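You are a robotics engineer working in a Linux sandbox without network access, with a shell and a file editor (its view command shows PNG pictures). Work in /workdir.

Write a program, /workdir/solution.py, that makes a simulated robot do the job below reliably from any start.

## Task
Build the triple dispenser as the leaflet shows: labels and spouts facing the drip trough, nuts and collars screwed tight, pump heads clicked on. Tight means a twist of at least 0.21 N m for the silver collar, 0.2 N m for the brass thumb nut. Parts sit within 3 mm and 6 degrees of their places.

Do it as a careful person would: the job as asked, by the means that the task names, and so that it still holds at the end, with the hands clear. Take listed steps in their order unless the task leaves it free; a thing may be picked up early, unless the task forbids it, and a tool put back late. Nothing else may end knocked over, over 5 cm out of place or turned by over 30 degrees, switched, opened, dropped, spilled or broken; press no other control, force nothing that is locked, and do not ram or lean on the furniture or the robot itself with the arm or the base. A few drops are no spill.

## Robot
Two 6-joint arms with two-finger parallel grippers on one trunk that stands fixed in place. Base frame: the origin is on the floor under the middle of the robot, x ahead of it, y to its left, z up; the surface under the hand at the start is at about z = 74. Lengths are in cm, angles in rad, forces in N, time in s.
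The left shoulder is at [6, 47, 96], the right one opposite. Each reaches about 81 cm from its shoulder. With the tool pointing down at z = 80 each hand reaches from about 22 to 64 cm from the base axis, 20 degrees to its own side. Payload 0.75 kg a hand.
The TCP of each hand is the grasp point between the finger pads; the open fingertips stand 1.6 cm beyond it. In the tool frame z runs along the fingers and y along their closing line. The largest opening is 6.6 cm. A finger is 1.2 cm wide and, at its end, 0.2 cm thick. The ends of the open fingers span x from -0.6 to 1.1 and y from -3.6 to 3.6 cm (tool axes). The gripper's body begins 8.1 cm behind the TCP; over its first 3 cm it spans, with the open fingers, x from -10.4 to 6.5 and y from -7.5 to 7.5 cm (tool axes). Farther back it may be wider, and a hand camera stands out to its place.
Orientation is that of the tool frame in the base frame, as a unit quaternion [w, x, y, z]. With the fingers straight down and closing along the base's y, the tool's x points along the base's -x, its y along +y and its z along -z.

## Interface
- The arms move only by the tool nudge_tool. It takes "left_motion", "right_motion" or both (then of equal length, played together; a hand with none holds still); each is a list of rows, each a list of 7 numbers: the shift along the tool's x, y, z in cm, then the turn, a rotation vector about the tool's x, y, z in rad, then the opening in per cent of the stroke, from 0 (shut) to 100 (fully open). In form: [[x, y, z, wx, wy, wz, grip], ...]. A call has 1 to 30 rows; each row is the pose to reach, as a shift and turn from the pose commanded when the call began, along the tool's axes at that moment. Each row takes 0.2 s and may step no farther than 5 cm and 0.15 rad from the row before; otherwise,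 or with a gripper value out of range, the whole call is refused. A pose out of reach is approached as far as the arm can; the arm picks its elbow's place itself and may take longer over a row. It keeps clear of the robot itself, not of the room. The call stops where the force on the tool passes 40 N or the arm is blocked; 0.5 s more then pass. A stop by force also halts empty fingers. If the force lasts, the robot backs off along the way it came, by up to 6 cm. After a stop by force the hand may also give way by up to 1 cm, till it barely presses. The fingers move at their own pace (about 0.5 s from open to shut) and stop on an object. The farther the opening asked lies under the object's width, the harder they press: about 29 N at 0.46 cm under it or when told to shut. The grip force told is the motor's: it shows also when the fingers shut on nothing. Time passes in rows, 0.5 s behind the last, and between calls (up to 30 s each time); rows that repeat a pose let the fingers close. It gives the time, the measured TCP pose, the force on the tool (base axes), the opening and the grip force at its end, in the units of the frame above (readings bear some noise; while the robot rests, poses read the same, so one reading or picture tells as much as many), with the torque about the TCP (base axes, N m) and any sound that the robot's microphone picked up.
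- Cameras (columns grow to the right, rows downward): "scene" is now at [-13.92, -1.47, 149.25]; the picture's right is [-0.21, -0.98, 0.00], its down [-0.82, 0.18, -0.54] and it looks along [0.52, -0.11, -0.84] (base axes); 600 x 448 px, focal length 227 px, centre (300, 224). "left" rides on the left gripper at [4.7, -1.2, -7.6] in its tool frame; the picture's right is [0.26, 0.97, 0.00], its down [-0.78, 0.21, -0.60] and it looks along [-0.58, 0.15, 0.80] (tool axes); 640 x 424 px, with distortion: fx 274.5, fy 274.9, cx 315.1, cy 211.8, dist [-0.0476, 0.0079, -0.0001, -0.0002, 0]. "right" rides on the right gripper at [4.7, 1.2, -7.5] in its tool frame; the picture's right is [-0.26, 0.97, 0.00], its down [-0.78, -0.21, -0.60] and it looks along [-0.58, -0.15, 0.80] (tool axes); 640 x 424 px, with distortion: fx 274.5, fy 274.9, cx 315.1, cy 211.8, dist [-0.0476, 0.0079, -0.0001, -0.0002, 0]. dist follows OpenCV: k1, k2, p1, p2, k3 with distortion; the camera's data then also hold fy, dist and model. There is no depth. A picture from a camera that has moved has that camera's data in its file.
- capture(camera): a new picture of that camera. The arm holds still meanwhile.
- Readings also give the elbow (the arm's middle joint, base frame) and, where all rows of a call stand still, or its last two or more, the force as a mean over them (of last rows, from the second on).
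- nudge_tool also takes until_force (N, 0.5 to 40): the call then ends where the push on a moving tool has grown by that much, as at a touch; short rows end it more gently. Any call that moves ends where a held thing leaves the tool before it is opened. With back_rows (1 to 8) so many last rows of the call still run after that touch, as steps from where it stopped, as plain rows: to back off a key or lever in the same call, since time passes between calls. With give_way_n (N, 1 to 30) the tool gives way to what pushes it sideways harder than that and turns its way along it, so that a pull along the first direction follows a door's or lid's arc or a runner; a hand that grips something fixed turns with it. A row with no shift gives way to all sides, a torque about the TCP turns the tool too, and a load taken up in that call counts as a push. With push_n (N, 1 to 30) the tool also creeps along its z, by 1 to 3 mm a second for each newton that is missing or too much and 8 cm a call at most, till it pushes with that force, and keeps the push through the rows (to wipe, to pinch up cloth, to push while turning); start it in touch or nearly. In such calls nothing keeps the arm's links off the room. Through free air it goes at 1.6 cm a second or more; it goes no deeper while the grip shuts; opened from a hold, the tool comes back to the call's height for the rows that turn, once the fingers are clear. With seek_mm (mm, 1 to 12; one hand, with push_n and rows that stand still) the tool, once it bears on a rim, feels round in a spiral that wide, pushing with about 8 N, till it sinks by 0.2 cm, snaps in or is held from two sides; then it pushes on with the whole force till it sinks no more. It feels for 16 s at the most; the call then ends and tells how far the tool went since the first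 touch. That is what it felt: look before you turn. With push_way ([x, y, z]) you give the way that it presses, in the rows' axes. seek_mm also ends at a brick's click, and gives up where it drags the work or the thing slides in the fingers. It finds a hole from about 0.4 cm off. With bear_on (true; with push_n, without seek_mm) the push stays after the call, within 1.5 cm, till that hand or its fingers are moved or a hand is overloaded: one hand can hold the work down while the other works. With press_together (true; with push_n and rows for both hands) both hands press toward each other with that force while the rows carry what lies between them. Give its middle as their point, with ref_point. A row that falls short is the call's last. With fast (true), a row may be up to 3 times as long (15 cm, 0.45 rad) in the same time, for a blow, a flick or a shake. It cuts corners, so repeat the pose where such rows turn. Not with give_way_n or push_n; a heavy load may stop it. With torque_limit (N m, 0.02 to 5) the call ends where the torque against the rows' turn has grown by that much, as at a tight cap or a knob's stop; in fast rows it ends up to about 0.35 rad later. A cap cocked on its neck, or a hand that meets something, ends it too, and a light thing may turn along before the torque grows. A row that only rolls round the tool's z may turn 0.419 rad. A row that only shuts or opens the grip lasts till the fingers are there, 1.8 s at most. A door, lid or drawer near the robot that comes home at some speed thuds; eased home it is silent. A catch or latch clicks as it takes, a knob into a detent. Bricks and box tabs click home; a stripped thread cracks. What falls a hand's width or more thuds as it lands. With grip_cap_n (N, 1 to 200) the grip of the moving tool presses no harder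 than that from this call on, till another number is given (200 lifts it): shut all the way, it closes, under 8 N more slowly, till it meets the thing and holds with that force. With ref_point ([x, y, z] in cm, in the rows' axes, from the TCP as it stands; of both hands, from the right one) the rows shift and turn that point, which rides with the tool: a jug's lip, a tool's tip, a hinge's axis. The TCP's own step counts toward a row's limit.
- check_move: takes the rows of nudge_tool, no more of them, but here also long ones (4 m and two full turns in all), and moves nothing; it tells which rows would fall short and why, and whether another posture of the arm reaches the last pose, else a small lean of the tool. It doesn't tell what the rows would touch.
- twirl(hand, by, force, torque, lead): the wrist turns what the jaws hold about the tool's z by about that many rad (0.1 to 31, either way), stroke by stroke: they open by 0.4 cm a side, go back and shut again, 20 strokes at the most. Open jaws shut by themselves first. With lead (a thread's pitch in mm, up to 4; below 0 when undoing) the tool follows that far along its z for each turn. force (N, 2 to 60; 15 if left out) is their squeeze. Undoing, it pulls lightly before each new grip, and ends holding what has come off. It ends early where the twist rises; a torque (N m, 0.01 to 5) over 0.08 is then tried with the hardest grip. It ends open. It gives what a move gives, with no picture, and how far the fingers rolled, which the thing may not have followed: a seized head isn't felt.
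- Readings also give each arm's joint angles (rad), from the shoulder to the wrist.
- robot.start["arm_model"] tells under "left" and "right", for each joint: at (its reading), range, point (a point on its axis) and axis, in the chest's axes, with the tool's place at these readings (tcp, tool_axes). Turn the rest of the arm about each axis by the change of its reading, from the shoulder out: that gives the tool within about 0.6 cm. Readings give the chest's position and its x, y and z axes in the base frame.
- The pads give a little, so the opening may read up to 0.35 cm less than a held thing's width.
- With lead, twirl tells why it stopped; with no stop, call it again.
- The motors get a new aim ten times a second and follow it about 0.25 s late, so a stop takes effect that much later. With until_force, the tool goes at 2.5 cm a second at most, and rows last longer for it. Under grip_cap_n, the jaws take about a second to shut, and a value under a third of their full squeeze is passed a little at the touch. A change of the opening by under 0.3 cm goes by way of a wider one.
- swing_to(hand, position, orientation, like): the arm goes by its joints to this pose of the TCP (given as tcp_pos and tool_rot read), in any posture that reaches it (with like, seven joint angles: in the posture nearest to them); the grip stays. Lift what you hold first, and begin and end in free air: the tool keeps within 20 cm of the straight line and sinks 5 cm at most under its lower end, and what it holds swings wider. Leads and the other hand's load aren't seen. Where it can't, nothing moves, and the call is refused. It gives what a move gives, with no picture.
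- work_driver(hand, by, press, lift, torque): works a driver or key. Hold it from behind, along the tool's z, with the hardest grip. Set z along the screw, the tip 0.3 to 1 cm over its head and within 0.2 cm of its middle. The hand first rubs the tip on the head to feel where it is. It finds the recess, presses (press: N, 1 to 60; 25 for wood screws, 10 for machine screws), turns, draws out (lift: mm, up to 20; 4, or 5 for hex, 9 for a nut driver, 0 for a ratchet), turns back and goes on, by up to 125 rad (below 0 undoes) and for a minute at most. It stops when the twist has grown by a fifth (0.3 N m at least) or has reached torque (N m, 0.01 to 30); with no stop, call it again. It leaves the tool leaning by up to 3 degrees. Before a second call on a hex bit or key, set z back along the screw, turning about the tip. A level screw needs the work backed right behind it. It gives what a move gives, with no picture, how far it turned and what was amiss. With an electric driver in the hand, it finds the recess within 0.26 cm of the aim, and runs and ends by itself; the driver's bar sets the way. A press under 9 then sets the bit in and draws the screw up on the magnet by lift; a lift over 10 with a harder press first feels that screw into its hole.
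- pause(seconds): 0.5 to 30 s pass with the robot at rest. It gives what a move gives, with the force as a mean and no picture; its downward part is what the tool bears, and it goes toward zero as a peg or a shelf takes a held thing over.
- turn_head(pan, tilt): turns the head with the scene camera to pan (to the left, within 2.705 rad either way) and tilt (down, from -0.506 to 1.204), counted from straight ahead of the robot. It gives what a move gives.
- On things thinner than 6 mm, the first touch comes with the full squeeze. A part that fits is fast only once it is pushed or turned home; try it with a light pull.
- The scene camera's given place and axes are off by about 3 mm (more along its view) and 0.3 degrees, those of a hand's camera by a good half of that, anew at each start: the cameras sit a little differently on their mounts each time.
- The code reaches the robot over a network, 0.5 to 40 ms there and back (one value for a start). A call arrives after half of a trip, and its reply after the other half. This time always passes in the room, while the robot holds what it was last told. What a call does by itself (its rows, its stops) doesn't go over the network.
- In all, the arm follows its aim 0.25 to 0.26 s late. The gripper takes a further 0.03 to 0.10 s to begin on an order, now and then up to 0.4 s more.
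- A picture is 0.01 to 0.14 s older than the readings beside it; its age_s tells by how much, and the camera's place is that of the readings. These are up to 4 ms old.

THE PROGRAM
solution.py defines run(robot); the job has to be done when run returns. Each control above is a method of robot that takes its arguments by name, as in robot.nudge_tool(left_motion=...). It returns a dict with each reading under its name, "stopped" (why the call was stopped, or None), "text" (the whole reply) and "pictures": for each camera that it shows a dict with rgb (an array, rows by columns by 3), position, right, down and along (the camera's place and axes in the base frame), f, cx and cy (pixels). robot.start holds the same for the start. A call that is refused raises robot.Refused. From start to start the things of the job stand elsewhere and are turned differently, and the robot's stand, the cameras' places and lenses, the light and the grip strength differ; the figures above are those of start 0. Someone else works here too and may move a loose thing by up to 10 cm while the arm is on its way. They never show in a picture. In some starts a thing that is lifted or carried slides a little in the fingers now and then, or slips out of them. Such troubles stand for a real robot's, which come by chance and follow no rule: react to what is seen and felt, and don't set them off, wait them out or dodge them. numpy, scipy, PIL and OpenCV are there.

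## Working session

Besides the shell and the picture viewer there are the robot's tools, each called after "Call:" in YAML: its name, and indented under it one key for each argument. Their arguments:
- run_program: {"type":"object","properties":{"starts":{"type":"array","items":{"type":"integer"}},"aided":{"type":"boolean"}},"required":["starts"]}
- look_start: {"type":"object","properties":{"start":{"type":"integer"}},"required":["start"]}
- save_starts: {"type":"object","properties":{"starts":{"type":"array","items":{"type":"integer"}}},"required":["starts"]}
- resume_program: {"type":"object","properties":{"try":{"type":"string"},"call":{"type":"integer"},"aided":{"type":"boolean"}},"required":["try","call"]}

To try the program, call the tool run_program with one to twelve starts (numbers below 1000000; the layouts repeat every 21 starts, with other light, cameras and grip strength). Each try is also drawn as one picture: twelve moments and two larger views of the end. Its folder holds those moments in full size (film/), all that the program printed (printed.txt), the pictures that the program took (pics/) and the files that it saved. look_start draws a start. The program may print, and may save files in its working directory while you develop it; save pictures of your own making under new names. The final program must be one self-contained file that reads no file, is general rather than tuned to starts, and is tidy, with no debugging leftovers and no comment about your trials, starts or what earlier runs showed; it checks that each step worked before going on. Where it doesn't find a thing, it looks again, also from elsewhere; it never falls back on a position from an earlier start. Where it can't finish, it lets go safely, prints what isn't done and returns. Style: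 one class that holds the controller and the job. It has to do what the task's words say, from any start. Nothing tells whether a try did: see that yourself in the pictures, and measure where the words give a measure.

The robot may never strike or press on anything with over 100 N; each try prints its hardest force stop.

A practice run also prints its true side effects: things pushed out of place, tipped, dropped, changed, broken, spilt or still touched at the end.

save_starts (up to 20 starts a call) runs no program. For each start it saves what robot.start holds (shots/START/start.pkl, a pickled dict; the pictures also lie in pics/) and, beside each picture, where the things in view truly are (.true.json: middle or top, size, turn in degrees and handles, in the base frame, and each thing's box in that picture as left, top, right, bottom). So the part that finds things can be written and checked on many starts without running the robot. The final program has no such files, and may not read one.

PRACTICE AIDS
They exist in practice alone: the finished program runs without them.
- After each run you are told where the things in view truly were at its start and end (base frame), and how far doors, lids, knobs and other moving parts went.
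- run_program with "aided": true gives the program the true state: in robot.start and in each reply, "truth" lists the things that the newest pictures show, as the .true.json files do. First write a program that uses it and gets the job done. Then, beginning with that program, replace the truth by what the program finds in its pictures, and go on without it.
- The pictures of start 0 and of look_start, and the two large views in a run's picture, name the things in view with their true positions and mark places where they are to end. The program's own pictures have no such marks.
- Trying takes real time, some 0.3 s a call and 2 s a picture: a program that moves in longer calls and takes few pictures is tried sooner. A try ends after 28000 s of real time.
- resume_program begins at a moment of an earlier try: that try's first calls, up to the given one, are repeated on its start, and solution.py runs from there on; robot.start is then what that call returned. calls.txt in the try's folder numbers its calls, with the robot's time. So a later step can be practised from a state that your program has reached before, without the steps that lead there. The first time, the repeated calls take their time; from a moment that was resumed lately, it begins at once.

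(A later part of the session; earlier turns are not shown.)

```bash
cd /workdir; cat src/h_plan.py; cat t101.py t96.py
```

```text
# ------------------------------------------------------------------ planning

REACH, HOVER = 60.1, 3.5
BODY = (Shape().filler(-30, 19.3, -60, 60, 60, 83.6)
        .round(6, 47, 11.5, 80, 89).round(6, 47, 7, 89, 102).round(6, -47, 11.5, 80, 89).round(6, -47, 7, 89, 102))


@lru_cache(64)
def gripper_balls(width):
    """The gripper as balls (x, y, z, radius) in the tool's frame."""
    finger = [(1.8, y, -4.5, 1.1) for y in (1.3, 2.1)]
    for d in (0.14, 0.7, 1.4, 2.2, 3.1, 4.2, 5.5, 7.0):
        r = 0.12 + 0.163 * d
        finger += [(x, 0.098 * d + r, TIP - d, r) for x in np.linspace(r - 0.17 - 0.357 * d, 0.8 + 0.205 * d - r, 3)]
    finger = np.array(finger) + (0, width / 2, 0, 0)
    rail = [(x, y, -8.8, 1.5) for x in (-0.8, 0.8) for y in np.linspace(-6.4, 6.4, 7)]
    camera = [(5.3, y, z, 1.35) for y in (-2.3, 0, 2.3) for z in (-8.4, -11)]
    housing = [(x, y, -10.9, 1.6) for x in (-9.4, -6.5, -3.5) for y in (-1.2, 1.2)] + [(-8.5, 0, -12.5, 2.6)]
    wrist = [(0, 0, z, 4) for z in (-13, -17, -21)]
    return np.vstack([finger, finger * (1, -1, 1, 1), rail, camera, housing, wrist])


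class Room:
    """What stands in the way of one arm."""

    def __init__(self, world, hand, without=(), extra=()):
        self.hand = hand
        self.things = [(part.shape, inv(world.place(part))) for part in world.parts
                       if part not in without and part.parent not in HANDS]
        self.things += [(shape, inv(T)) for shape, T in extra] + [(BODY, np.eye(4))] * (hand is not None and BODY not in without)

    def distance(self, points, radii=0.0, table=True, enough=3.0):
        """How far the balls are from the nearest thing, up to enough."""
        radii = np.broadcast_to(radii, len(points))
        out = np.minimum(points[:, 2] - radii - TABLE if table else np.full(len(points), enough), enough)
        for shape, back in self.things:
            local = apply(back, points)
            near = np.flatnonzero(np.maximum(shape.box[0] - local, local - shape.box[1]).max(1) < radii + enough)
            if len(near):
                out[near] = np.minimum(out[near], shape.distance(local[near]) - radii[near])
        return out

    def clearance(self, tools, width, load=None, table=True):
        """For each tool pose the room around the fingertips or the load, and around the rest of the arm."""
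        balls = gripper_balls(width)
        if load is not None:
            balls = np.vstack([balls, np.c_[load, np.zeros(len(load))]])
        is_tip = np.r_[(balls[:, 2] > -1.0) | (balls[:, 3] == 0), [False] * 4]
        points = []
        for T in tools:
            q = joints_for(self.hand, T)
            fore = turn((0, 0, q[0])) @ turn((0, q[1] + q[2], 0))[:, 2]
            points += [apply(T, balls[:, :3]), wrist_of(T) - np.outer((5, 10, 15, 20), fore)]
        radii = np.tile(np.r_[balls[:, 3], [4] * 4], len(tools))
        room = self.distance(np.vstack(points), radii, table).reshape(len(tools), -1)
        return room[:, is_tip].min(1), room[:, ~is_tip].min(1)

    def way_out(self, tool, width, load):
        """Tool poses that lead from a narrow spot to where there is more room."""
        tools = [tool]
        for _ in range(6):
            tries = [tools[-1]] + [shifted(tools[-1], 0.7 * way[:3, 0] + up * UP) for way in spins(pose(), 8) for up in (0, 0.7)]
            tries = tries[:1] + [T for T in tries[1:] if strain(self.hand, T) < np.inf]
            best = np.minimum(np.minimum(*self.clearance(tries, width, load)), 2.5).argmax()
            if not best:
                break
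            tools.append(tries[best])
        return tools

    def detours(self, start, goal, width, load):
        """Routes that leave and come in sideways."""
        out, back = self.way_out(start, width, load), self.way_out(goal, width, load)
        if len(out + back) > 2:
            for tools in routes(self.hand, out[-1], back[-1]):
                yield out[:-1] + tools + back[-2::-1]


def strain(hand, T, limit=REACH):
    """How awkward a tool pose is for the arm; infinite where it is not reached."""
    q = posture(hand, T)
    span = norm(wrist_of(T) - SHOULDER[hand])
    if q is None or span > limit:
        return np.inf
    return 0.12 * max(span - 57.5, 0) ** 2 + 2 * max(0.6 - q[4], 0) + 0.5 * max(abs(q[5]) - 2.2, 0) + 0.1 * np.abs(q[[3, 5]]).sum()


def routes(hand, start, goal):
    """Ways from one tool pose to another, the lowest first: up, across and down."""
    relative = Rotation.from_matrix(goal[:3, :3] @ start[:3, :3].T).as_quat()
    twist = wrap(2 * np.arctan2(relative[2], relative[3]))
    rest = turn_of(turn((0, 0, -twist)) @ goal[:3, :3] @ start[:3, :3].T)
    begin, end = wrist_of(start), wrist_of(goal)

    def raised(wrist, level):
        out = np.r_[wrist[:2], max(wrist[2], level)] - SHOULDER[hand]
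        out[:2] *= min(1, np.sqrt(max(norm(wrist - SHOULDER[hand]), 59.7) ** 2 - out[2] ** 2) / norm(out[:2]))
        return out + SHOULDER[hand]

    for level in (0, *np.arange(min(begin[2], end[2]) + 3, 138, 3.0)):
        for spin in (twist, twist - np.sign(twist + 1e-9) * 2 * np.pi):
            keys = np.array([begin, raised(begin, level), raised(end, level), end])
            lengths = np.linalg.norm(np.diff(keys, axis=0), axis=1) + 1e-6
            lengths[1] = max(lengths[1], 25 * (abs(spin) + norm(rest)))
            marks = np.r_[0, np.cumsum(lengths)]
            tools, last = [], None
            for at in np.linspace(0, marks[-1], 2 + int(marks[-1] / 1.6)):
                share = np.clip((at - marks[1]) / lengths[1], 0, 1)
                rot = turn((0, 0, share * spin)) @ turn(share * rest) @ start[:3, :3]
                T = pose(np.array([np.interp(at, marks, keys[:, k]) for k in range(3)]) + HAND * rot[:, 2], rot)
                q = joints_for(hand, T)
                if q is None or q[4] < 0.12 or abs(q[5]) > 3.02 or (last is not None and np.abs(q - last).max() > 0.6):
                    break
                tools.append(T)
                last = q
            else:
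                yield tools
                break


def pitch_cost(pitch):
    return (pitch / 25) ** 2 + abs(pitch) / 40


def reach_cost(hand, points):
    """For each point the least cost of pitching the tool so that it gets there."""
    pitch = np.arange(0, 57, 7)[:, None]
    off = points - SHOULDER[hand]
    span = np.hypot(np.hypot(*off[:, :2].T) - HAND * np.sin(np.radians(pitch)), off[:, 2] + HAND * np.cos(np.radians(pitch)))
    return np.where(span > REACH, np.inf, pitch_cost(pitch) + 0.12 * np.maximum(span - 57.5, 0) ** 2).min(0)


class Hold:
    """One hand's grasp of a part: the grip, and the tool's pose in the part's frame, as it lies and once lifted."""

    def __init__(self, hand, grip, tool, lifted, pitch=0, lean=0):
        self.hand, self.grip, self.tool, self.lifted, self.pitch = hand, grip, tool, lifted, abs(pitch)
        self.cost = grip.cost + pitch_cost(pitch) + 20 * abs(lean)


@cache
def holds_of(kind, firm=CARRYING, fall=None):
    return [Hold(hand, grip, grip.tool(way, np.radians(pitch), lean), grip.tool(way, np.radians(pitch)), pitch, lean)
            for grip in (fall or kind).grips if grip.firm >= firm
            for way in grip.ways for lean in grip.leans for hand in HANDS for pitch in range(-grip.steepest, grip.steepest + 1, 7)]


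class Seat:
    """A part's place on another part.

    catches are the heights over it at which the part may catch on its way down. A part with a thread
    of some pitch comes to rest at the height where that begins.
    """

    def __init__(self, parent, spot, catches, thread=0.0, pitch=0.0, clicks=False):
        self.parent, self.spot, self.local, self.catches = parent, spot, pose(spot), catches
        self.thread, self.pitch, self.clicks = thread, pitch, clicks
        self.filled, self.failures = False, 0


class Station:
    """Where a part is picked up or set down: poses of which any will do, and the straight rise over them."""

    def __init__(self, world, part, poses, rise=HOVER, picking=False):
        self.world, self.part, self.poses, self.rise, self.picking = world, part, np.array(poses), rise, picking
        self.rooms = {hand: Room(world, hand, world.family(part)) for hand in HANDS}
        self.known = {}

    def tool(self, hold):
        return hold.tool if self.picking else hold.lifted

    def bounds(self, hold):
        """For each pose a lower bound of the hold's cost, from the reach alone."""
        wrists = self.poses[:, :3, :3] @ wrist_of(self.tool(hold)) + self.poses[:, :3, 3] - SHOULDER[hold.hand]
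        span = np.maximum(np.linalg.norm(wrists, axis=1), np.linalg.norm(wrists + self.rise * UP, axis=1))
        level = self.poses[:, 2, :3] @ self.tool(hold)[:3, 2] > -0.53
        return np.where((span > REACH) | level, np.inf, 0.12 * np.maximum(span - 57.5, 0) ** 2)

    def best(self, hold):
        """The hold's least cost here, and the pose that has it."""
        if hold not in self.known:
            tools = self.poses @ self.tool(hold)
            strains = [strain(hold.hand, T) if bound < np.inf else bound for T, bound in zip(tools, self.bounds(hold))]
            self.known[hold] = cheapest(zip(strains, self.poses), lambda T: self.cost(hold, T))
        return self.known[hold]

    def cost(self, hold, T):
        tools = [shifted(T @ self.tool(hold), UP * up) for up in np.linspace(0, self.rise, 3)]
        cost = max(strain(hold.hand, tool) for tool in tools)
        if cost == np.inf or abs(joints_for(hold.hand, tools[0])[5] - joints_for(hold.hand, tools[2])[5]) > 1:
            return np.inf
        opening = hold.grip.opening if self.picking else hold.grip.loose
        balls = gripper_balls(opening)
        low = apply(tools[0], balls[:, :3])[:, 2] - balls[:, 3] - TABLE
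        is_body = balls[:, 2] < -1.0
        own = self.part.shape.distance(apply(hold.tool, balls[is_body, :3])) - balls[is_body, 3]
        if low[is_body].min() < 0.3 or own.min() < (-0.05 if self.picking else -0.2):
            return np.inf
        tips, body = (room.min() for room in self.rooms[hold.hand].clearance(tools, opening, table=False))
        if tips < -0.02 or body < 0.3:
            return np.inf
        high = wrist_of(tools[0]) + UP * max(TABLE + 16 - T[2, 3], 0) * (not self.picking)
        cost += 0.8 * max(norm(high - SHOULDER[hold.hand]) - 60, 0) + 30 * max(-0.05 - own.min(), 0)
        cost += 0.5 * max(1.5 - min(body, low[is_body].min()), 0) ** 2 + 2 * max(0.25 - tips, 0)
        return cost + (self.risk(hold.hand, tools[0]) if self.picking else 0)

    def risk(self, hand, tool):
        """The cost of picking at a tool pose that has failed more than once, or that the arm's error puts out of reach."""
        misses = sum(by == hand and norm(gap(T, tool) * (1, 1, 1, 10, 10, 10)) < 2.5 for by, T in self.part.misses)
        return 3 * max(misses - 1, 0) + 8 * (strain(hand, self.world.as_read(hand, tool), 60.33) == np.inf)


def cheapest(options, cost):
    """The least cost and its option; options are (lower bound of the cost, option)."""
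    best, chosen = np.inf, None
    for bound, option in sorted(options, key=lambda o: o[0]):
        if bound >= best - 0.05:
            break
        value = cost(option)
        if value < best:
            best, chosen = value, option
    return best, chosen


def best_hold(holds, stations, limit=np.inf):
    """The least cost of a hold that serves at all the stations, and that hold."""
    def cost(hold):
        total = hold.cost
        for station in stations:
            total += station.best(hold)[0] if total < np.inf else 0
        return total

    bounds = [hold.cost + sum(station.bounds(hold).min() for station in stations) for hold in holds]
    return cheapest([option for option in zip(bounds, holds) if option[0] < limit], cost)


def free_spots(world, part, keep_out=()):
    """Poses on the table at which a part could be put by, and how much room each leaves around it."""
    x, y = np.meshgrid(np.arange(10.0, 85), np.arange(-75.0, 76), indexing="ij")
    room = Room(world, None, world.family(part), keep_out)
    free = room.distance(np.c_[x.ravel(), y.ravel(), np.full(x.size, TABLE + 1)], table=False, enough=9).reshape(x.shape)
    free = np.minimum(free, world.from_edge(np.stack([x, y], -1)) - 0.9)
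    spots = np.mgrid[25:65:2.5, -58:59:2.5].reshape(2, -1).T
    corners = part.shape.corners.reshape(-1, 3)
    if part.kind.alike == 2:
        yaws, margin = np.arange(8) * np.pi / 8, corners[:, 1].max()
        spine = np.outer(np.linspace(-1, 1, 13), (corners[:, 0].max() - margin / 2, 0, 0))
    else:
        yaws, margin, spine = [0.0], np.hypot(*corners[:, :2].T).max(), np.zeros((1, 3))
    out = []
    for yaw in yaws:
        cells = spots[:, None] + apply(standing(0, 0, yaw), spine)[:, :2] - (x[0, 0], y[0, 0])
        around = ndimage.map_coordinates(free, cells.transpose(2, 0, 1), order=1).min(1) - margin
        out += [(standing(*spot, yaw), left) for spot, left in zip(spots, around) if left > 1.5]
    return out


def roomy_spots(world, part):
    """Poses, at all turns, on a few free spots with much room that lie near a part and are easily reached."""
    def cost(entry):
        T, left = entry
        return 0.05 * norm(gap(world.place(part), T)[:2]) + 0.12 * abs(T[0, 3] - 45) + 0.04 * abs(abs(T[1, 3]) - 28) - min(left, 6)

    chosen = []
    for T, _ in sorted(free_spots(world, part), key=cost):
        if len(chosen) < 8 and all(norm(gap(T, other) * (1, 1, 0, 0, 0, 8)) > 6 for other in chosen):
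            chosen.append(T)
    return [T for spot in chosen for T in spins(spot, 2 if part.kind.alike == 2 else 12)]
from t96 import *
if sys.argv[1]=='a':
  for run,k,xyz in (('87',170,(50.7,-39.9,75.2)),('89',151,(55.6,-49.3,75.2)),('92',187,(49,-35,75.2))):
    b,W,p,views,D=case('027_start'+run,k,'pump',np.array(xyz));st=W.named('stand')[0];pumps=W.family(st)[1:];S=Search(W,views,without=pumps)
    print([round(q.local[0,3]) for q in pumps],[(round(S.confirm(KINDS['pump'],T,0,.4)[0],2),round(S.shows_paint(KINDS['pump'],T),2)) for T in (W.place(st)@pose((x,0,STAND-FLANGE)) for x in HOLES)])
else:
  for f in sorted(glob.glob('runs/0[12]*/log.txt')):
    t=open(f).read();m=re.search(r'#(\d+) [rl] +bar[^\n]*\n[^\n]*== fit nut',t)
    if not m or not os.path.exists(f[:-7]+f'shot{m[1]}.pkl'): continue
    try: b,h,pic,D=shot(f.split('/')[1],int(m[1]))
    except Exception: continue
    W=b.world;p=W.named('bar')[0];p.grip=p.kind.grips[0];b.look(h,p)
    W.loosen(p,(0.1,0.1,0.25,0.005,0.025,0),W.place(p));W.observe(b.view,W.parts,[(p,W.probe(b.view,p)[1])])
    print(f[5:17],f1(apply(W.place(p),[(-ROD,0,BAR),(0,0,BAR),(ROD,0,BAR)])[:,2]-W.place(b.rack)[2,3]-DECK,2),end='; ')
import os;os.environ['OMP_NUM_THREADS']='1'
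from devlib import *
import time
cv2.setNumThreads(1)
def case(run,k,name,xyz):
    b=shot(run,k+1)[0];W=b.world;p=min(W.named(name),key=lambda p:norm(W.place(p)[:3,3]-xyz));ix=W.parts.index(p);views=[]
    for j in (k-1,k):
        bb,h,pic,D=shot(run,j);w=bb.world;v=w.view(pic,h);others=[q for q in w.parts if q not in w.family(w.parts[ix])]
        w.observe(v,others,w.register(v,others,.025));views.append(v)
    return b,W,p,views,D
if __name__=='__main__':
  for run in sys.argv[1:]:
    n=0
    for l in open(f'runs/{run}/log.txt'):
        if m:=re.search(r'== seek (.*)',l): name=m[1]
        if m:=re.search(r'#(\d+) ',l): k=int(m[1])
        if (m:=re.search(r' found \[(.*?)\]',l)) and KINDS[name].size>4 and name not in FURNITURE:
            n+=1
            if n>7: break
            try: b,W,p,views,D=case(run,k,name,np.array(m[1].split(),float))
            except FileNotFoundError: continue
            T=W.place(p);t=time.time();s1=s0=0;at=Search(W,views,without=W.family(p)).leaning(p.kind,T)
            room=Room(W,None,W.family(p));near=room.distance(apply(at,p.shape.skin),table=False).min()
            print(run[-2:],k,name,f1(T[:3,3]),f't{np.degrees(np.arccos(min(T[2,2],1))):.0f}',f'{s0:.2f}>{s1:.2f}',f1(apply(at,p.shape.middle)-apply(T,p.shape.middle)),f1(np.degrees(gap(T,at)[3:]),0),f'near {near:.1f} low {apply(at,p.shape.skin)[:,2].min()-TABLE:.1f} {time.time()-t:.0f}s',flush=True)
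```

```bash
cd /workdir; ls runs | tail -14; cat runs/028_start114/printed.txt; tail -32 runs/028_start114/calls.txt | cut -c1-220; ls runs/028_start114/pics | grep png | tail -30 | tr '\n' ' '
```

```text
027_start98
027_start99
028_start105
028_start106
028_start107
028_start108
028_start109
028_start110
028_start111
028_start112
028_start113
028_start114
028_start115
028_start116
Trouble: the trough slipped from the fingers.
Trouble: the sleeve slipped from the fingers.
Trouble: the bar slipped from the fingers.
Trouble: the nut slipped from the fingers.
Trouble: the place of the nut is out of reach.
Trouble: the place of the nut is out of reach.
Trouble: the place of the nut is out of reach.
Trouble: the place of the nut is out of reach.
Trouble: the place of the nut is out of reach.
Trouble: the place of the nut is out of reach.
Trouble: the place of the nut is out of reach.
Trouble: the place of the nut is out of reach.
Trouble: the place of the nut is out of reach.
Trouble: the place of the nut is out of reach.
Giving up: the place of the nut is out of reach.
Not fitted: 1 x nut, 3 x pump, 3 x collar, 3 x head
665 1019.8 s capture
666 1021.5 s nudge_tool
667 1024.8 s nudge_tool
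668 1026.1 s nudge_tool
669 1029.4 s nudge_tool
670 1029.4 s capture
671 1030.5 s nudge_tool
672 1031.8 s nudge_tool
673 1036.5 s nudge_tool
674 1037.8 s nudge_tool
675 1038.6 s swing_to
676 1038.6 s capture
677 1040.2 s nudge_tool
678 1041.5 s nudge_tool
679 1046.0 s nudge_tool
680 1047.3 s nudge_tool
681 1047.3 s capture
682 1048.7 s nudge_tool
683 1049.8 s nudge_tool
684 1050.9 s nudge_tool
685 1052.0 s nudge_tool
686 1053.4 s nudge_tool
687 1056.8 s nudge_tool
688 1057.9 s nudge_tool
689 1058.6 s swing_to
690 1060.5 s nudge_tool
691 1060.5 s capture
692 1061.1 s capture
693 1063.6 s nudge_tool
694 1066.3 s nudge_tool
695 1078.3 s nudge_tool
696 1081.9 s nudge_tool
604_left.png 612_right.png 614_right.png 626_left.png 630_right.png 633_left.png 635_left.png 639_right.png 641_right.png 647_right.png 648_left.png 652_left.png 653_right.png 656_right.png 663_right.png 664_left.png 671_right.png 673_left.png 674_right.png 676_right.png 682_right.png 692_right.png 703_right.png 712_right.png 719_right.png 724_right.png 730_right.png 736_right.png 746_left.png 747_right.png 
```

```bash
cd /workdir; cat src/c_parts.py
```

```text
# ------------------------------------------------------------------ the parts

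# The rack's frame has x along the row of bottles and the trough on its -y side.
PLATE, POCKET, ROW, GUTTER, PITCH, ROD, ROD_TOP = 2.1, 0.75, 2.24, -3.46, 7.0, 12.8, 12.5
BOTTLE, SLEEVE, BAR, NUT, COLLAR, FLANGE, PUMP = 12.6, 8.6, 0.5, 1.3, 1.8, 9.55, 12.9
DECK, GRATE, STAND, HOLES = PLATE + SLEEVE + BAR, 3.1, 10.6, (-5.5, 0.0, 5.5)
OPEN, TIP, PAD = 6.62, 1.58, 0.28
SLIDING, CARRYING, FITTING = range(3)
ALONG, ACROSS = (0, 180), (90, 270)


def rack_shape():
    shape = Shape().filler(-14.8, 14.8, -6.25, 6.25, 0, POCKET)
    for y0, y1 in ((-6.25, GUTTER - 1.92), (GUTTER + 1.92, ROW - 2.71), (ROW + 2.71, 6.25)):
        shape.filler(-14.8, 14.8, y0, y1, 0, PLATE)
    for side in (-1, 1):
        shape.filler(*sorted((side * 2.71, side * 4.29)), -1.6, 6.25, 0, PLATE)
        shape.filler(*sorted((side * 9.71, side * 14.8)), -1.6, 6.25, 0, PLATE)
        shape.filler(*sorted((side * 10.12, side * 14.8)), -6.25, 0, 0, PLATE)
        shape.round(side * ROD, ROW, 0.39, PLATE, ROD_TOP, top=0.3, foot=0)
    shape.rim(0, 0, 14.8, 6.25, 0, PLATE).rim(0, 0, 14.8, 6.25, 0, 0.22, 0.5)
    for x, y, a, b in [(0, GUTTER, 10.12, 1.92)] + [(k * PITCH, ROW, 2.71, 2.71) for k in (-1, 0, 1)]:
        shape.rim(x, y, a, b, 0, PLATE, 0.7).rim(x, y, a, b, 0, POCKET, 0.15)
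    return shape


def trough_shape():
    shape = Shape().filler(-9.8, 9.8, -1.7, 1.7, 0, 0.28)
    for side in (-1, 1):
        shape.filler(-9.7, 9.7, *sorted((side * 1.52, side * 1.8)), 0.1, 2.55)
        shape.filler(*sorted((side * 9.72, side * 10)), -1.5, 1.5, 0.1, 2.55)
    shape.walls.append((0, 0, 10, 1.8, 0.4, 0, 2.6, 0.5))
    return shape.rim(0, 0, 10, 1.8, 0.4, 2.55).rim(0, 0, 10, 1.8, 0.4, 0.1, 0.5).rim(0, 0, 9.72, 1.52, 0.1, 2.55)


def grid_shape():
    shape = Shape().solid(0, 0, 9.5, 1.4, 0, 1.85, 2.05, foot=0, wall=0).rim(0, 0, 9.45, 1.36, 0, 1.85, 0.8)
    for side in (-1, 1):
        shape.round(side * 3.5, 0, 0.66, 2.05, 3.4, foot=0.3).solid(side * 9.4, 0, 0.1, 1.4, 0, 0, 1.85, 0, 0.3, 0.5)
    for x in (k * PITCH + slot * 0.8 for k in (-1, 0, 1) for slot in range(-2, 3)):
        for edge, z in product((x - 0.24, x + 0.24), (1.85, 2.05)):
            shape.line((edge, -0.8, z), (edge, 0.8, z), 0.3, 0.5)
    return shape


def bottle_shape():
    shape = Shape().solid(0, 0, 2.6, 2.6, 0.6, 0.1, 8.7).solid(0, 0, 1.9, 1.9, 0.6, 8.7, 9.4, 0, 0, 0)
    return shape.round(0, 0, 1.22, 9.4, BOTTLE, foot=0, wall=0.5).ring(0, 0, 0.93, BOTTLE, 2)


def bar_shape():
    shape = Shape().solid(0, 0, 14.6, 2.15, 0, 0, BAR, foot=0.5, wall=0)
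    for x, r in ((-ROD, 0.45), (-PITCH, 1.44), (0, 1.44), (PITCH, 1.44), (ROD, 0.45)):
        shape.ring(x, 0, r, BAR)
    return shape


def ring_shape(outer, hole, bore, height, side=1.0):
    return Shape().round(0, 0, outer, 0, height, foot=0.3, wall=side).ring(0, 0, hole, height).ring(0, 0, bore, 0)


def nut_shape():
    shape = Shape().round(0, 0, 1.3, 0.38, NUT, foot=0.5).round(0, 0, 0.78, 0, 0.38, top=0)
    return shape.ring(0, 0, 0.41, NUT).ring(0, 0, 0.48, 0)


def pump_shape():
    shape = Shape().round(0, 0, 0.2, 0, 7, top=0, foot=0.5, wall=1.5).round(0, 0, 0.6, 7, FLANGE, top=0, foot=0, wall=0.5)
    shape.round(0, 0, 1.24, FLANGE, 9.73, foot=0.5, wall=0)
    return shape.round(0, 0, 0.68, 9.73, 11.1, foot=0.3).round(0, 0, 0.32, 11.1, PUMP, foot=0.3)


def head_shape():
    shape = Shape().round(0, 0, 1.2, 0, 2, foot=0.2, wall=0.5).ring(0, 0, 0.38, 0)
    return shape.solid(0, -2.7, 0.35, 1.7, 0, 1.3, 1.85, foot=0.5)


def stand_shape():
    shape = Shape().solid(0, 0, 8.5, 2, 0, 9.85, STAND, foot=0.5).solid(0, 0, 8.5, 3.5, 0, 0, 0.7, foot=0.5)
    return shape.filler(-8.5, -7.8, -2, 2, 0, 10).filler(7.8, 8.5, -2, 2, 0, 10)


def rest_shape():
    shape = Shape().filler(-10, 10, -0.7, 0.7, 0, 0.6)
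    return shape.filler(-10.9, -9.5, -2.7, 2.7, 0, 1.4).filler(9.5, 10.9, -2.7, 2.7, 0, 1.4)


def leaflet_shape():
    shape = Shape().filler(-21.2, 21.2, 0, 6, 0, 1).line((-21.2, -0.1, 0.3), (21.2, -0.1, 0.3), pitch=1)
    for side in (-21.3, 21.3):
        shape.line((side, 0, 0.3), (side, 15.4, 26.3), pitch=1)
    for step in range(10):
        shape.filler(-21.2, 21.2, 1.54 * step, 1.54 * step + 2, 2.63 * step, 2.63 * step + 2.63)
    return shape


class Grip:
    """Where the pads hold a part: a spot, the lowest level of the fingertips, the width, the closing lines.

    firm tells what the grip is good for: SLIDING the part, also CARRYING it, or also FITTING it.
    """

    def __init__(self, spot, floor, width, ways=(0,), spare=2.4, leans=(0,), cost=0.0, firm=FITTING, steepest=56):
        self.spot, self.room, self.width, self.ways = np.array(spot, float), spot[2] - floor, width, np.radians(ways)
        self.opening, self.loose, self.rest = min(width + spare, OPEN), width + 1.0, pose()
        self.leans, self.cost, self.firm, self.steepest = np.radians(leans), cost, firm, steepest

    def tool(self, way, pitch, lean=0.0):
        """The tool's pose in the part's frame."""
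        rot = turn((0, 0, way - np.pi / 2)) @ turn((lean, 0, 0)) @ turn((0, pitch, 0)) @ DOWN
        depth = (self.room - 0.5 * abs(rot[2, 0])) / max(-rot[2, 2], 0.05)
        return inv(self.rest) @ pose(apply(self.rest, self.spot) - rot @ (PAD, 0, TIP - np.clip(depth, 0.1, 1.3)), rot)


class Fall:
    """How a fallen part lies, tilted by some degrees about an axis, and the tilts at which it may be let go.

    Its grips are given by a spot, how far the fingertips reach below that, the width and the closing lines.
    """

    def __init__(self, tilt, onward, *grips, axis=(1, 0, 0)):
        self.tilt, self.onward, self.axis = tilt, onward, np.array(axis, float)
        self.grips = [Grip(spot, spot[2] - room, width, ways, 2.0, cost=0.5 * k, firm=CARRYING)
                      for k, (spot, room, width, ways) in enumerate(grips)]


class Kind:
    """A kind of thing: its shape and paint, the levels and turns at which it is sought, and its grips.

    alike tells how many turns about the upright look the same, 0 for a round thing; doubts are turns
    in degrees that colour alone does not tell apart; falls are the ways in which it may lie after a drop.
    """

    def __init__(self, name, shape, paint, levels, alike, grips=(), turns=None, doubts=(0,), falls=()):
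        self.name, self.shape, self.paint, self.levels, self.alike, self.grips = name, shape, paint, levels, alike, grips
        self.turns, self.doubts, self.falls = turns or (0, 2 * np.pi / alike if alike else 0), doubts, falls
        self.length = np.abs(shape.corners[..., :2]).max()
        self.size = max(self.length, shape.middle[2])
        for fall in falls:
            fall.rest = shape.tilted(fall.axis * fall.tilt)
            for grip in fall.grips:
                grip.rest = fall.rest

    def fall_of(self, T):
        """How a thing of this kind lies at the pose T; None if it stands."""
        return max(self.falls, key=lambda fall: fall.rest[2, :3] @ T[2, :3], default=None) if T[2, 2] < 0.9 else None


def askew(*angles):
    """The closing lines at these angles to a part's x."""
    return [way + angle for way in ALONG for angle in angles]


def bottle_kind(name, paint):
    neck = Grip((0, 0, 11.6), 10.5, 2.44, range(0, 360, 15))
    return Kind(name, bottle_shape(), paint, [4, 8, 11.5], 1, [neck], (0, np.pi / 2), (0, -30, 30),
                [Fall(90, (0,), *[((0, 0, z), 1.2, 5.2, ALONG) for z in (6.3, 3.5)])])


KINDS = {kind.name: kind for kind in (
    Kind("rack", rack_shape(), "black", [0.6], 1, [Grip((0, -1, 1.7), 1.0, 1.07, ACROSS, 1.8, (0, -8, 8))] + [
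        Grip((x, 1.6, 1.7), 1.0, 1.58, ALONG, 1.8, (0, -8, 8), 1.5) for x in (-3.5, 3.5)], (0, np.pi), (0, 180)),
    Kind("leaflet", leaflet_shape(), "white", [0.5], 1, turns=(-2.0, -1.1)),
    Kind("stand", stand_shape(), "wood", [0.5, 10.3], 2, [Grip((x, 0, 10.2), 9.4, 4.0, ACROSS) for x in (0, -2.8, 2.8)]),
    Kind("rest", rest_shape(), "wood", [1.0], 2),
    bottle_kind("shampoo", "brown"), bottle_kind("conditioner", "white"), bottle_kind("body wash", "green"),
    Kind("bar", bar_shape(), "steel", [0.4], 2, [Grip((0, 0, 0.3), -0.5, 4.3, ACROSS, 1.6)] + [
        grip for side in (-1, 1) for grip in (
            Grip((3.5 * side, 0, 0.3), -0.5, 4.3, ACROSS, 1.6, cost=0.6),
            Grip((3.5 * side, 0, 0.3), -0.25, 4.25, ALONG, 2.0, (0, -5, 5, -10, 10), 1.5, CARRYING, 35),
            Grip((13.3 * side, 0, 0.3), -0.5, 4.3, ACROSS, 1.4, (0, -6, 6, -12, 12), firm=SLIDING))]),
    Kind("trough", trough_shape(), "steel", [0.2], 2, [
        Grip((x, 0, 2.2), 1.5, 3.6, ACROSS, cost=abs(x) / 6) for x in (0, -3, 3)], falls=[
        Fall(90, (35, 45), *[((x, 1.5, 1.28), 0.9, 2.55, ACROSS) for x in (0, -3, 3)]),
        Fall(180, (123, -123), *[((x, 0, 0.4), 0.6, 3.6, ACROSS) for x in (0, -3, 3)])]),
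    Kind("grid", grid_shape(), "steel", [2.0], 2, [
        Grip((x, 0, 2.9), 2.15, 1.32, range(0, 360, 15), 1.4) for x in (-3.5, 3.5)], falls=[
        Fall(90, (0, 15, 28), *[((x, 0, 2.9), 0.65, 1.32, ALONG) for x in (-3.5, 3.5)]),
        Fall(119, (20, 28), *[((x, 0.6, 0.6), 0.9, 0.2, ALONG) for x in (-9.4, 9.4)]),
        Fall(180, (135, -135), *[((x, 0, 1.95), 0.5, 2.8, ACROSS) for x in (0, -3, 3)])]),
    Kind("sleeve", ring_shape(1.07, 0.52, 0.52, SLEEVE, 0.5), "steel", [8.4], 0, [Grip((0, 0, 7.5), 6.3, 2.14)],
         falls=[Fall(90, (0,), *[((0, 0, z), 0.95, 2.14, ALONG) for z in (5.8, 7.5, 3.5)])]),
    Kind("nut", nut_shape(), "brass", [0.8], 0, [Grip((0, 0, 0.8), 0.2, 2.6)],
         falls=[Fall(90, (0, 15), ((0, 0, 0.8), 0.65, 2.6, ALONG), ((0, 0, 0.65), 0.65, NUT, ACROSS)),
                Fall(180, (90,), ((0, 0, 0.7), 0.55, 2.6, ALONG))]),
    Kind("collar", ring_shape(1.66, 0.74, 1.35, COLLAR), "steel", [1.2], 0, [Grip((0, 0, 1.2), 0.3, 3.32)],
         falls=[Fall(90, (0, 15), ((0, 0, 1.0), 0.8, 3.32, ALONG), ((0, 1.3, 0.9), 0.8, COLLAR, ACROSS)),
                Fall(180, (90,), ((0, 0, 0.9), 0.75, 3.32, ALONG))]),
    Kind("head", head_shape(), "black", [1.6], 1, [
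        Grip((0, 0, 1.3), 0.3, 2.4, askew(0, -15, 15, -30, 30)),
        Grip((0, 0, 1.3), 0.3, 2.4, askew(-45, 45), cost=1.5),
        Grip((0, 0, 1.3), 0.3, 2.4, askew(-55, 55), 4.2, cost=3.0, firm=CARRYING),
        Grip((0, -1.6, 1.55), 0.5, 5.6, ACROSS, cost=5.0)], falls=[
        Fall(90, (0, 15, 33), ((0, -1.6, 1.55), 0.95, 5.6, ACROSS), ((0, 0, 1), 0.45, 2.0, ALONG), axis=(0, side, 0)) for side in (-1, 1)] + [
        Fall(180, (90, -90), ((0, -1.6, 1.45), 0.5, 5.6, ACROSS), ((0, 0, 0.7), 0.8, 2.4, ALONG),
             ((0, 0, 0.7), 0.8, 2.4, askew(-40, -20, 20, 40)), axis=(0, 1, 0))]),
    Kind("pump", pump_shape(), "white", [9.6], 0, [Grip((0, 0, 10.7), 9.85, 1.36, spare=0.9)],
         falls=[Fall(84, (), ((0, 0, 10.6), 0.7, 1.36, ALONG))]),
)}
FURNITURE = ("rack", "stand", "rest", "leaflet")
BOTTLES = ("shampoo", "conditioner", "body wash")
STOCK = ({"stand": 1, "shampoo": 1, "body wash": 1, "trough": 1, "grid": 1, "bar": 1, "nut": 2},
         {"conditioner": 1, "head": 3, "sleeve": 2, "collar": 3})
NEEDED = {"trough": 1, "grid": 1, **dict.fromkeys(BOTTLES, 1), "sleeve": 2, "bar": 1, "nut": 2, "pump": 3, "collar": 3, "head": 3}
```

```bash
cd /workdir; cat pix.py; python3 - <<'E'
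import sys;sys.argv=['x']
import glob
p=sorted(glob.glob('runs/028_start114/pics/*.png'))
print(len(p),[ (i,q.split('/')[-1][:-4]) for i,q in enumerate(p)][-60:])
E
sed -n 1,140p src/f_world.py
```

```text
# pix.py width run:index|run:a-b ... contact sheet of a run's pictures (index into the list; negative from the end)
import sys,glob,cv2,numpy as np,re
def pics(run): return sorted(glob.glob(f'runs/{run}/pics/*.png'),key=lambda f:int(re.search(r'(\d+)_\w+.png',f.split('/')[-1])[1]))
if __name__=='__main__':
    w=int(sys.argv[1]);ims=[]
    for a in sys.argv[2:]:
        run,ks=a.split(':');P=pics(run)
        for k in eval(f'np.r_[{ks.replace("~",":")}]'):
            im=cv2.resize(cv2.imread(P[k]),(w,w*424//640),interpolation=cv2.INTER_AREA);cv2.putText(im,f'{run[-3:]} {k%len(P)} {P[k].split("/")[-1][:-4]}',(3,14),0,.5,(0,0,255),1);ims.append(im)
    n=1600//w;ims+=[0*ims[0]]*(-len(ims)%min(n,len(ims)));cv2.imwrite('v/a.png',np.vstack([np.hstack(ims[i:i+n]) for i in range(0,len(ims),n)]))
169 [(109, '476_left'), (110, '479_left'), (111, '488_left'), (112, '489_right'), (113, '495_right'), (114, '496_left'), (115, '499_left'), (116, '511_left'), (117, '512_right'), (118, '521_left'), (119, '523_left'), (120, '525_left'), (121, '532_left'), (122, '535_right'), (123, '537_left'), (124, '539_left'), (125, '545_left'), (126, '556_right'), (127, '558_right'), (128, '564_right'), (129, '565_left'), (130, '568_left'), (131, '569_right'), (132, '576_right'), (133, '577_left'), (134, '582_left'), (135, '583_right'), (136, '594_right'), (137, '596_left'), (138, '598_left'), (139, '604_left'), (140, '612_right'), (141, '614_right'), (142, '626_left'), (143, '630_right'), (144, '633_left'), (145, '635_left'), (146, '639_right'), (147, '641_right'), (148, '647_right'), (149, '648_left'),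 (150, '652_left'), (151, '653_right'), (152, '656_right'), (153, '663_right'), (154, '664_left'), (155, '671_right'), (156, '673_left'), (157, '674_right'), (158, '676_right'), (159, '682_right'), (160, '692_right'), (161, '703_right'), (162, '712_right'), (163, '719_right'), (164, '724_right'), (165, '730_right'), (166, '736_right'), (167, '746_left'), (168, '747_right')]


# ------------------------------------------------------------------ the gripper's shape

def finger_hulls(width):
    """Blade and knuckle of both fingers as hulls of points, in the tool's frame."""
    blade = [(x, y, 1.58 - d) for d in (0, 4.5) for x in (-0.17 - 0.357 * d, 0.8 + 0.205 * d)
             for y in (0.098 * d, 0.24 + 0.424 * d)]
    side = [(1.8 + 0.97 * np.cos(a), -4.52 + 0.97 * np.sin(a)) for a in np.arange(12) * np.pi / 6]
    knuckle = [(x, y, z) for x, z in side + [(-1.78, -2.9), (-2.5, -5.5), (1.42, -7.2)] for y in (0.58, 2.75)]
    return [(np.array(hull) + (0, width / 2, 0)) * (1, sign, 1) for hull in (blade, knuckle) for sign in (1, -1)]


def finger_edges(width):
    shape = Shape()
    for sign in (1, -1):
        y = width / 2
        shape.line((-0.237, sign * (y + 0.02), 1.375), (-1.237, sign * (y + 0.294), -1.425), pitch=0.2)
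        shape.line((0.843, sign * (y + 0.324), 1.375), (1.253, sign * (y + 1.172), -0.625), pitch=0.15)
        shape.line((0, sign * y, 1.575), (0.65, sign * y, 1.575), pitch=0.08)
    return shape


GRIPPER = Shape().filler(-3, 3, -8.5, 8.5, -11.5, -6.5).filler(-11.8, 7.2, -3.2, 3.2, -15, -7).round(0, 0, 4.5, -24, -11)
FINGERS = Shape().filler(-2.5, 2.8, -6.1, 6.1, -7, -2).filler(-1.5, 1.5, -4.8, 4.8, -2, TIP)
SWEPT = Shape().round(0, 0, 11, -24, -7).round(0, 0, 5.5, -7, TIP)
SPOUT = [Shape().line((*a, 1.85), (*b, 1.85), pitch=0.04) for a, b in (
    ((-0.35, -1.5), (-0.35, -4.3)), ((0.35, -1.5), (0.35, -4.3)), ((-0.28, -4.4), (0.28, -4.4)))]
LINK = Shape().round(0, 0, 5.5, -5, 35)


class Reading:
    """What one arm's motors tell."""

    def __init__(self, hand, reply):
        w, x, y, z = reply[hand + "_tool_rot"]
        self.pose = pose(reply[hand + "_tcp_pos"], Rotation.from_quat([x, y, z, w]).as_matrix())
        coarse, fine = joints_of(hand, reply[hand + "_joint angles"]), joints_for(hand, self.pose)
        self.joints = fine if fine is not None and np.abs(fine - coarse).max() < 0.1 else coarse
        self.width = reply[hand + "_grip_width"]
        self.force = np.array(reply[hand + "_ft_force"], float)


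# ------------------------------------------------------------------ where things are

HANDS = ("left", "right")
JOINT_ERROR = np.array([0.03, 0.025, 0.03, 0.05, 0.04, 0.045])
OTHER_ERROR = np.r_[[0.2] * 3, [0.005] * 3, [0.005] * 9, [0.00012] * 9]
DRIFT = np.r_[[0.07] * 3, [0.003] * 3]
STANDING = (0.5, 0.5, 0.01, 0.001, 0.001, 0.05)
FALLEN = (0.5, 0.5, 0.12, 0.05, 0.05, 0.08)
SEATED = (0.08, 0.08, 0.03, 0.004, 0.004, 0.015)


class Part:
    """A thing, at a pose on its parent: the table (None), another part, or a hand's name."""

    def __init__(self, kind, slot):
        self.kind, self.name, self.shape, self.slot = kind, kind.name, kind.shape, slot
        self.parent, self.local = None, np.eye(4)
        self.faces = np.zeros(4)
        self.origin = self.seat = self.grip = None
        self.misses, self.doubts = [], 0
        self.fitted, self.dropped, self.turned = False, False, 0.0


def carry(rot, origin, pivot):
    """Takes a step along the axes rot about origin to the base's axes and another pivot."""
    out = np.zeros((6, 6))
    out[:3, :3] = out[3:, 3:] = rot
    out[:3, 3:] = np.cross(rot.T, pivot - origin).T
    return out


class World:
    """A Kalman filter over the parts' poses, the cameras' mounts and the errors of the arms' readings."""

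    def __init__(self):
        self.parts, self.readings, self.table, self.creams, self.steps = [], {}, None, {}, {}
        self.mean, self.cov = np.zeros(0), np.zeros((0, 0))
        self.error = {hand: self.new_slot(np.r_[JOINT_ERROR, OTHER_ERROR, DRIFT]) for hand in HANDS}
        for hand, slot in self.error.items():
            shift = jacobian(hand, joints_for(hand, pose((42, 0.45 * SHOULDER[hand][1], 90), DOWN)))[:3]
            joints = slice(slot.start, slot.start + 6)
            self.cov[joints, joints] = np.linalg.inv(np.diag(JOINT_ERROR ** -2) + shift.T @ shift / 0.5 ** 2)
        self.mount = {hand: self.new_slot([0.15] * 3 + [0.003] * 3) for hand in HANDS}
        self.mount["scene"] = self.new_slot([0.3, 0.3, 0.5] + [0.005] * 3)

    def new_slot(self, spread):
        start = len(self.mean)
        self.mean = np.r_[self.mean, np.zeros(len(spread))]
        self.cov = np.pad(self.cov, (0, len(spread)))
        self.cov[start:, start:] = np.diag(np.square(spread))
        return slice(start, len(self.mean))

    def add(self, kind, T, parent=None, spread=STANDING):
        part = Part(kind, self.new_slot(np.zeros(6)))
        self.parts.append(part)
        self.put(part, T, parent, spread)
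        return part

    def from_edge(self, spots):
        """How far spots (x, y) lie inside the table's edge."""
        middle = self.table.mean(0)
        halves = (self.table[1:3] - self.table[:2]) / 2
        return np.minimum(*(norm(half) - np.abs((spots - middle) @ half) / norm(half) for half in halves))

    def named(self, name):
        return [part for part in self.parts if part.name == name]

    def family(self, part):
        """The part and all that rides on it."""
        return [part] + [kin for child in self.parts if child.parent is part for kin in self.family(child)]

    def put(self, part, T, parent=None, spread=STANDING):
        """Forgets where a part was; it is now at the base pose T, riding on parent."""
        part.parent, part.local = parent, inv(self.frame(parent)) @ T
        self.mean[part.slot] = 0
        self.cov[part.slot, :] = self.cov[:, part.slot] = 0
        self.loosen(part, spread)

    def loosen(self, part, spread, about=None):
        """Allows for a move of the part along and about the axes of a pose (else the base's axes at the part)."""
        here, rot = self.place(part)[:3, 3], self.frame(part.parent)[:3, :3]
        about = pose(here) if about is None else about
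        mix = carry(rot.T, 0 * here, 0 * here) @ carry(about[:3, :3], about[:3, 3], here) * spread
        self.cov[part.slot, part.slot] += mix @ mix.T

    def note(self, hand, reading):
        """Takes an arm's new reading; the part of its error that is bound to the posture fades."""
        if hand in self.readings:
            moved = gap(self.readings[hand].pose, reading.pose)
            kept = np.exp(-norm(moved[:3]) / 30 - norm(moved[3:]) / 1.5)
            drift = slice(self.error[hand].stop - 6, self.error[hand].stop)
            self.mean[drift] *= kept
            self.cov[drift, :] *= kept
            self.cov[:, drift] *= kept
            self.cov[drift, drift] += np.diag((1 - kept ** 2) * DRIFT ** 2)
        self.readings[hand] = reading
```

```bash
cd /workdir; rm -f v/a.png; python3 pix.py 533 028_start114:133,134,138,139,144,145,150,167,168
```

```text
(no output)
```

View /workdir/v/a.png

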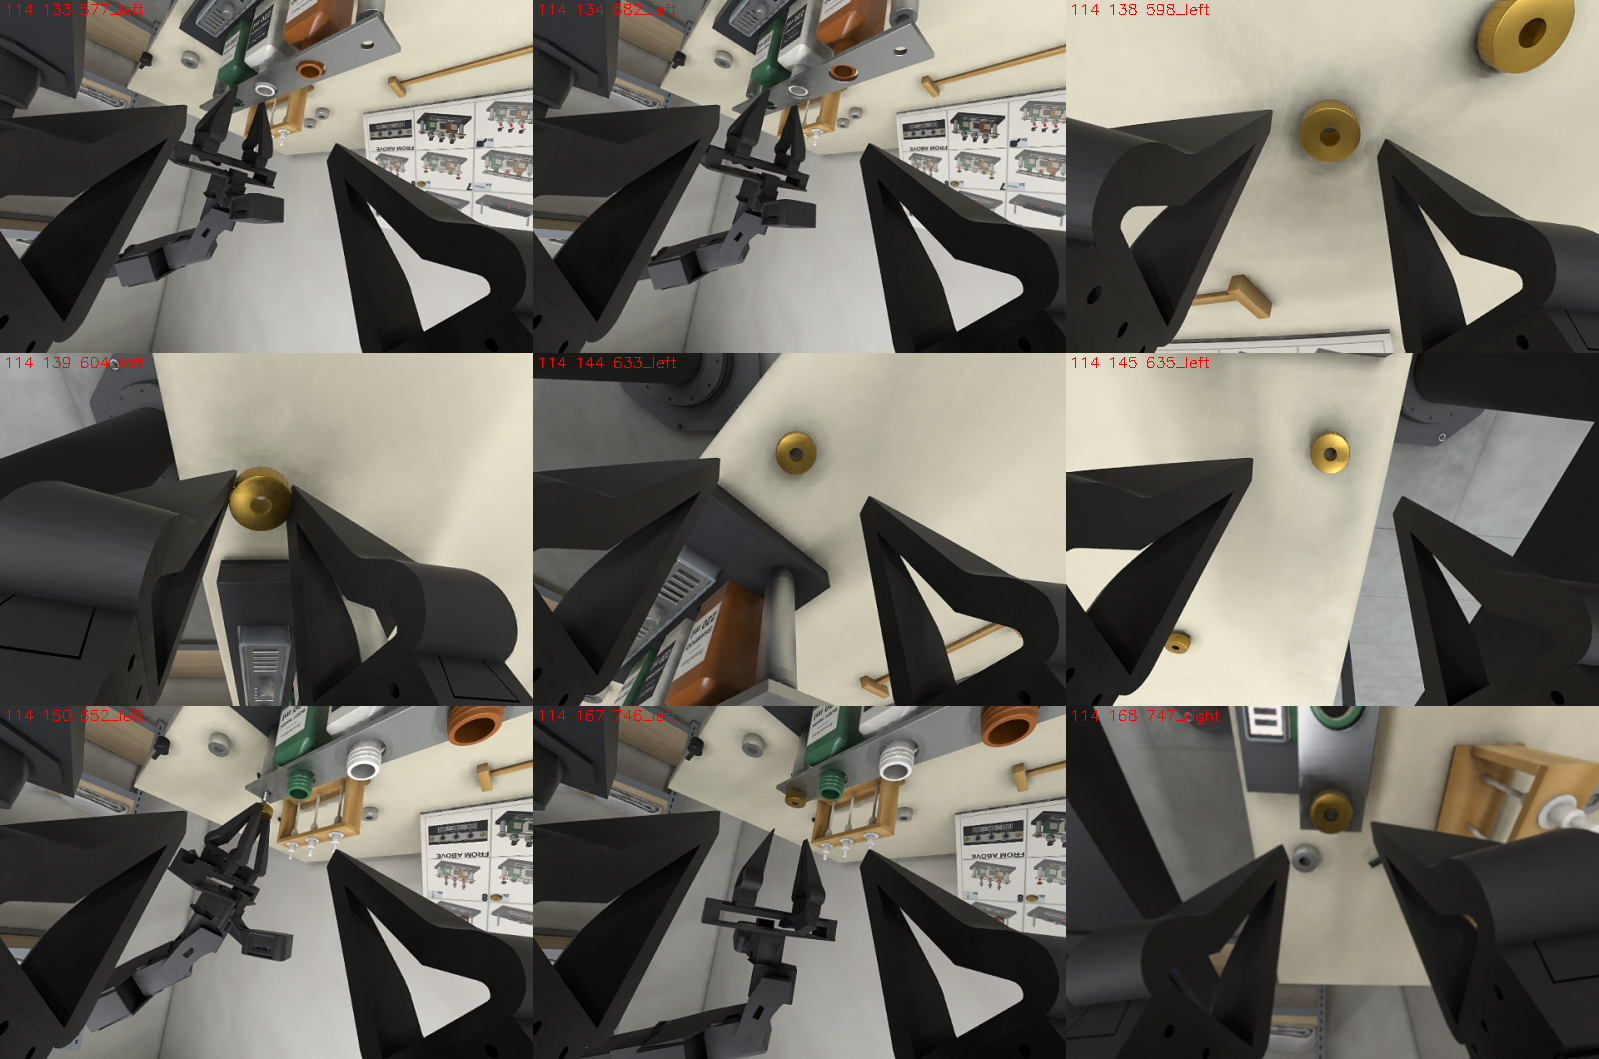

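```bash
cd /workdir; for d in runs/028_*; do echo $d $(stat -c %y $d/printed.txt | cut -c12-19) $(stat -c %y $(ls -tr $d/pics/*.png | head -1) | cut -c12-19) $(stat -c %y $(ls -t $d/pics/*.png | head -1) | cut -c12-19) $(wc -l < $d/calls.txt); done; cat runs/028_start106/printed.txt runs/028_start107/printed.txt runs/028_start111/printed.txt | uniq -c; sed -n 140,417p src/f_world.py | grep -n "def " 
```

```text
runs/028_start105 14:39:49 00:00:00 00:00:00 1270
runs/028_start106 14:56:31 00:00:00 00:00:00 1697
runs/028_start107 14:25:35 00:00:00 00:00:00 941
runs/028_start108 14:38:45 00:00:00 00:00:00 1241
runs/028_start109 14:44:11 00:00:00 00:00:00 1406
runs/028_start110 14:43:44 00:00:00 00:00:00 1381
runs/028_start111 14:06:59 00:00:00 00:00:00 465
runs/028_start112 14:41:45 00:00:00 00:00:00 1401
runs/028_start113 14:36:08 00:00:00 00:00:00 1230
runs/028_start114 14:15:55 00:00:00 00:00:00 696
runs/028_start115 14:40:54 00:00:00 00:00:00 1302
runs/028_start116 14:45:04 00:00:00 00:00:00 1393
      1 Trouble: the conditioner does not go in.
      1 Trouble: the conditioner is not where it should be.
      8 Trouble: the pump is not where it should be.
      1 Trouble: the fingers do not get around the collar.
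      1 The dispenser is built.
      1 Trouble: the rack slipped from the fingers.
      1 Trouble: the rack is not where it should be.
      1 Trouble: the trough slipped from the fingers.
      1 Trouble: the conditioner slipped from the fingers.
      1 Trouble: the nut is not where it should be.
     10 Trouble: the pump is not where it should be.
      1 Giving up: the pump is not where it should be.
      1 Not fitted: 2 x pump, 3 x collar, 3 x head
      1 Trouble: the bar was not caught.
      1 Trouble: the bar slipped from the fingers.
      8 Trouble: there is no way to move the bar.
      1 Giving up: there is no way to move the bar.
      1 Not fitted: 1 x bar, 2 x nut, 3 x pump, 3 x collar, 3 x head
3:    def looking_back(self):
11:    def on_trial(self):
20:    def error_basis(hand, T):
25:    def misread(self, hand, T, joints):
35:    def tool(self, hand):
40:    def load(self, hand):
43:    def arm(self, hand):
50:    def as_read(self, hand, T):
56:    def frame(self, parent):
61:    def place(self, part):
65:    def sway(self, body, pivot):
77:    def aim(self, view):
91:    def view(self, picture, camera):
111:    def blockers(self, view, part=None, T=None, shape=None):
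113:        def cone(shape, T):
124:    def learn_mount(self, picture, hand):
141:    def register(self, view, parts, span=0.05):
156:    def probe(self, view, part):
171:    def probe_widely(self, view, part):
182:    def follow_spout(self, view, head):
194:    def observe(self, view, parts, hints=()):
245:    def read_labels(self, view):
267:    def weigh(self, terms, start):
```

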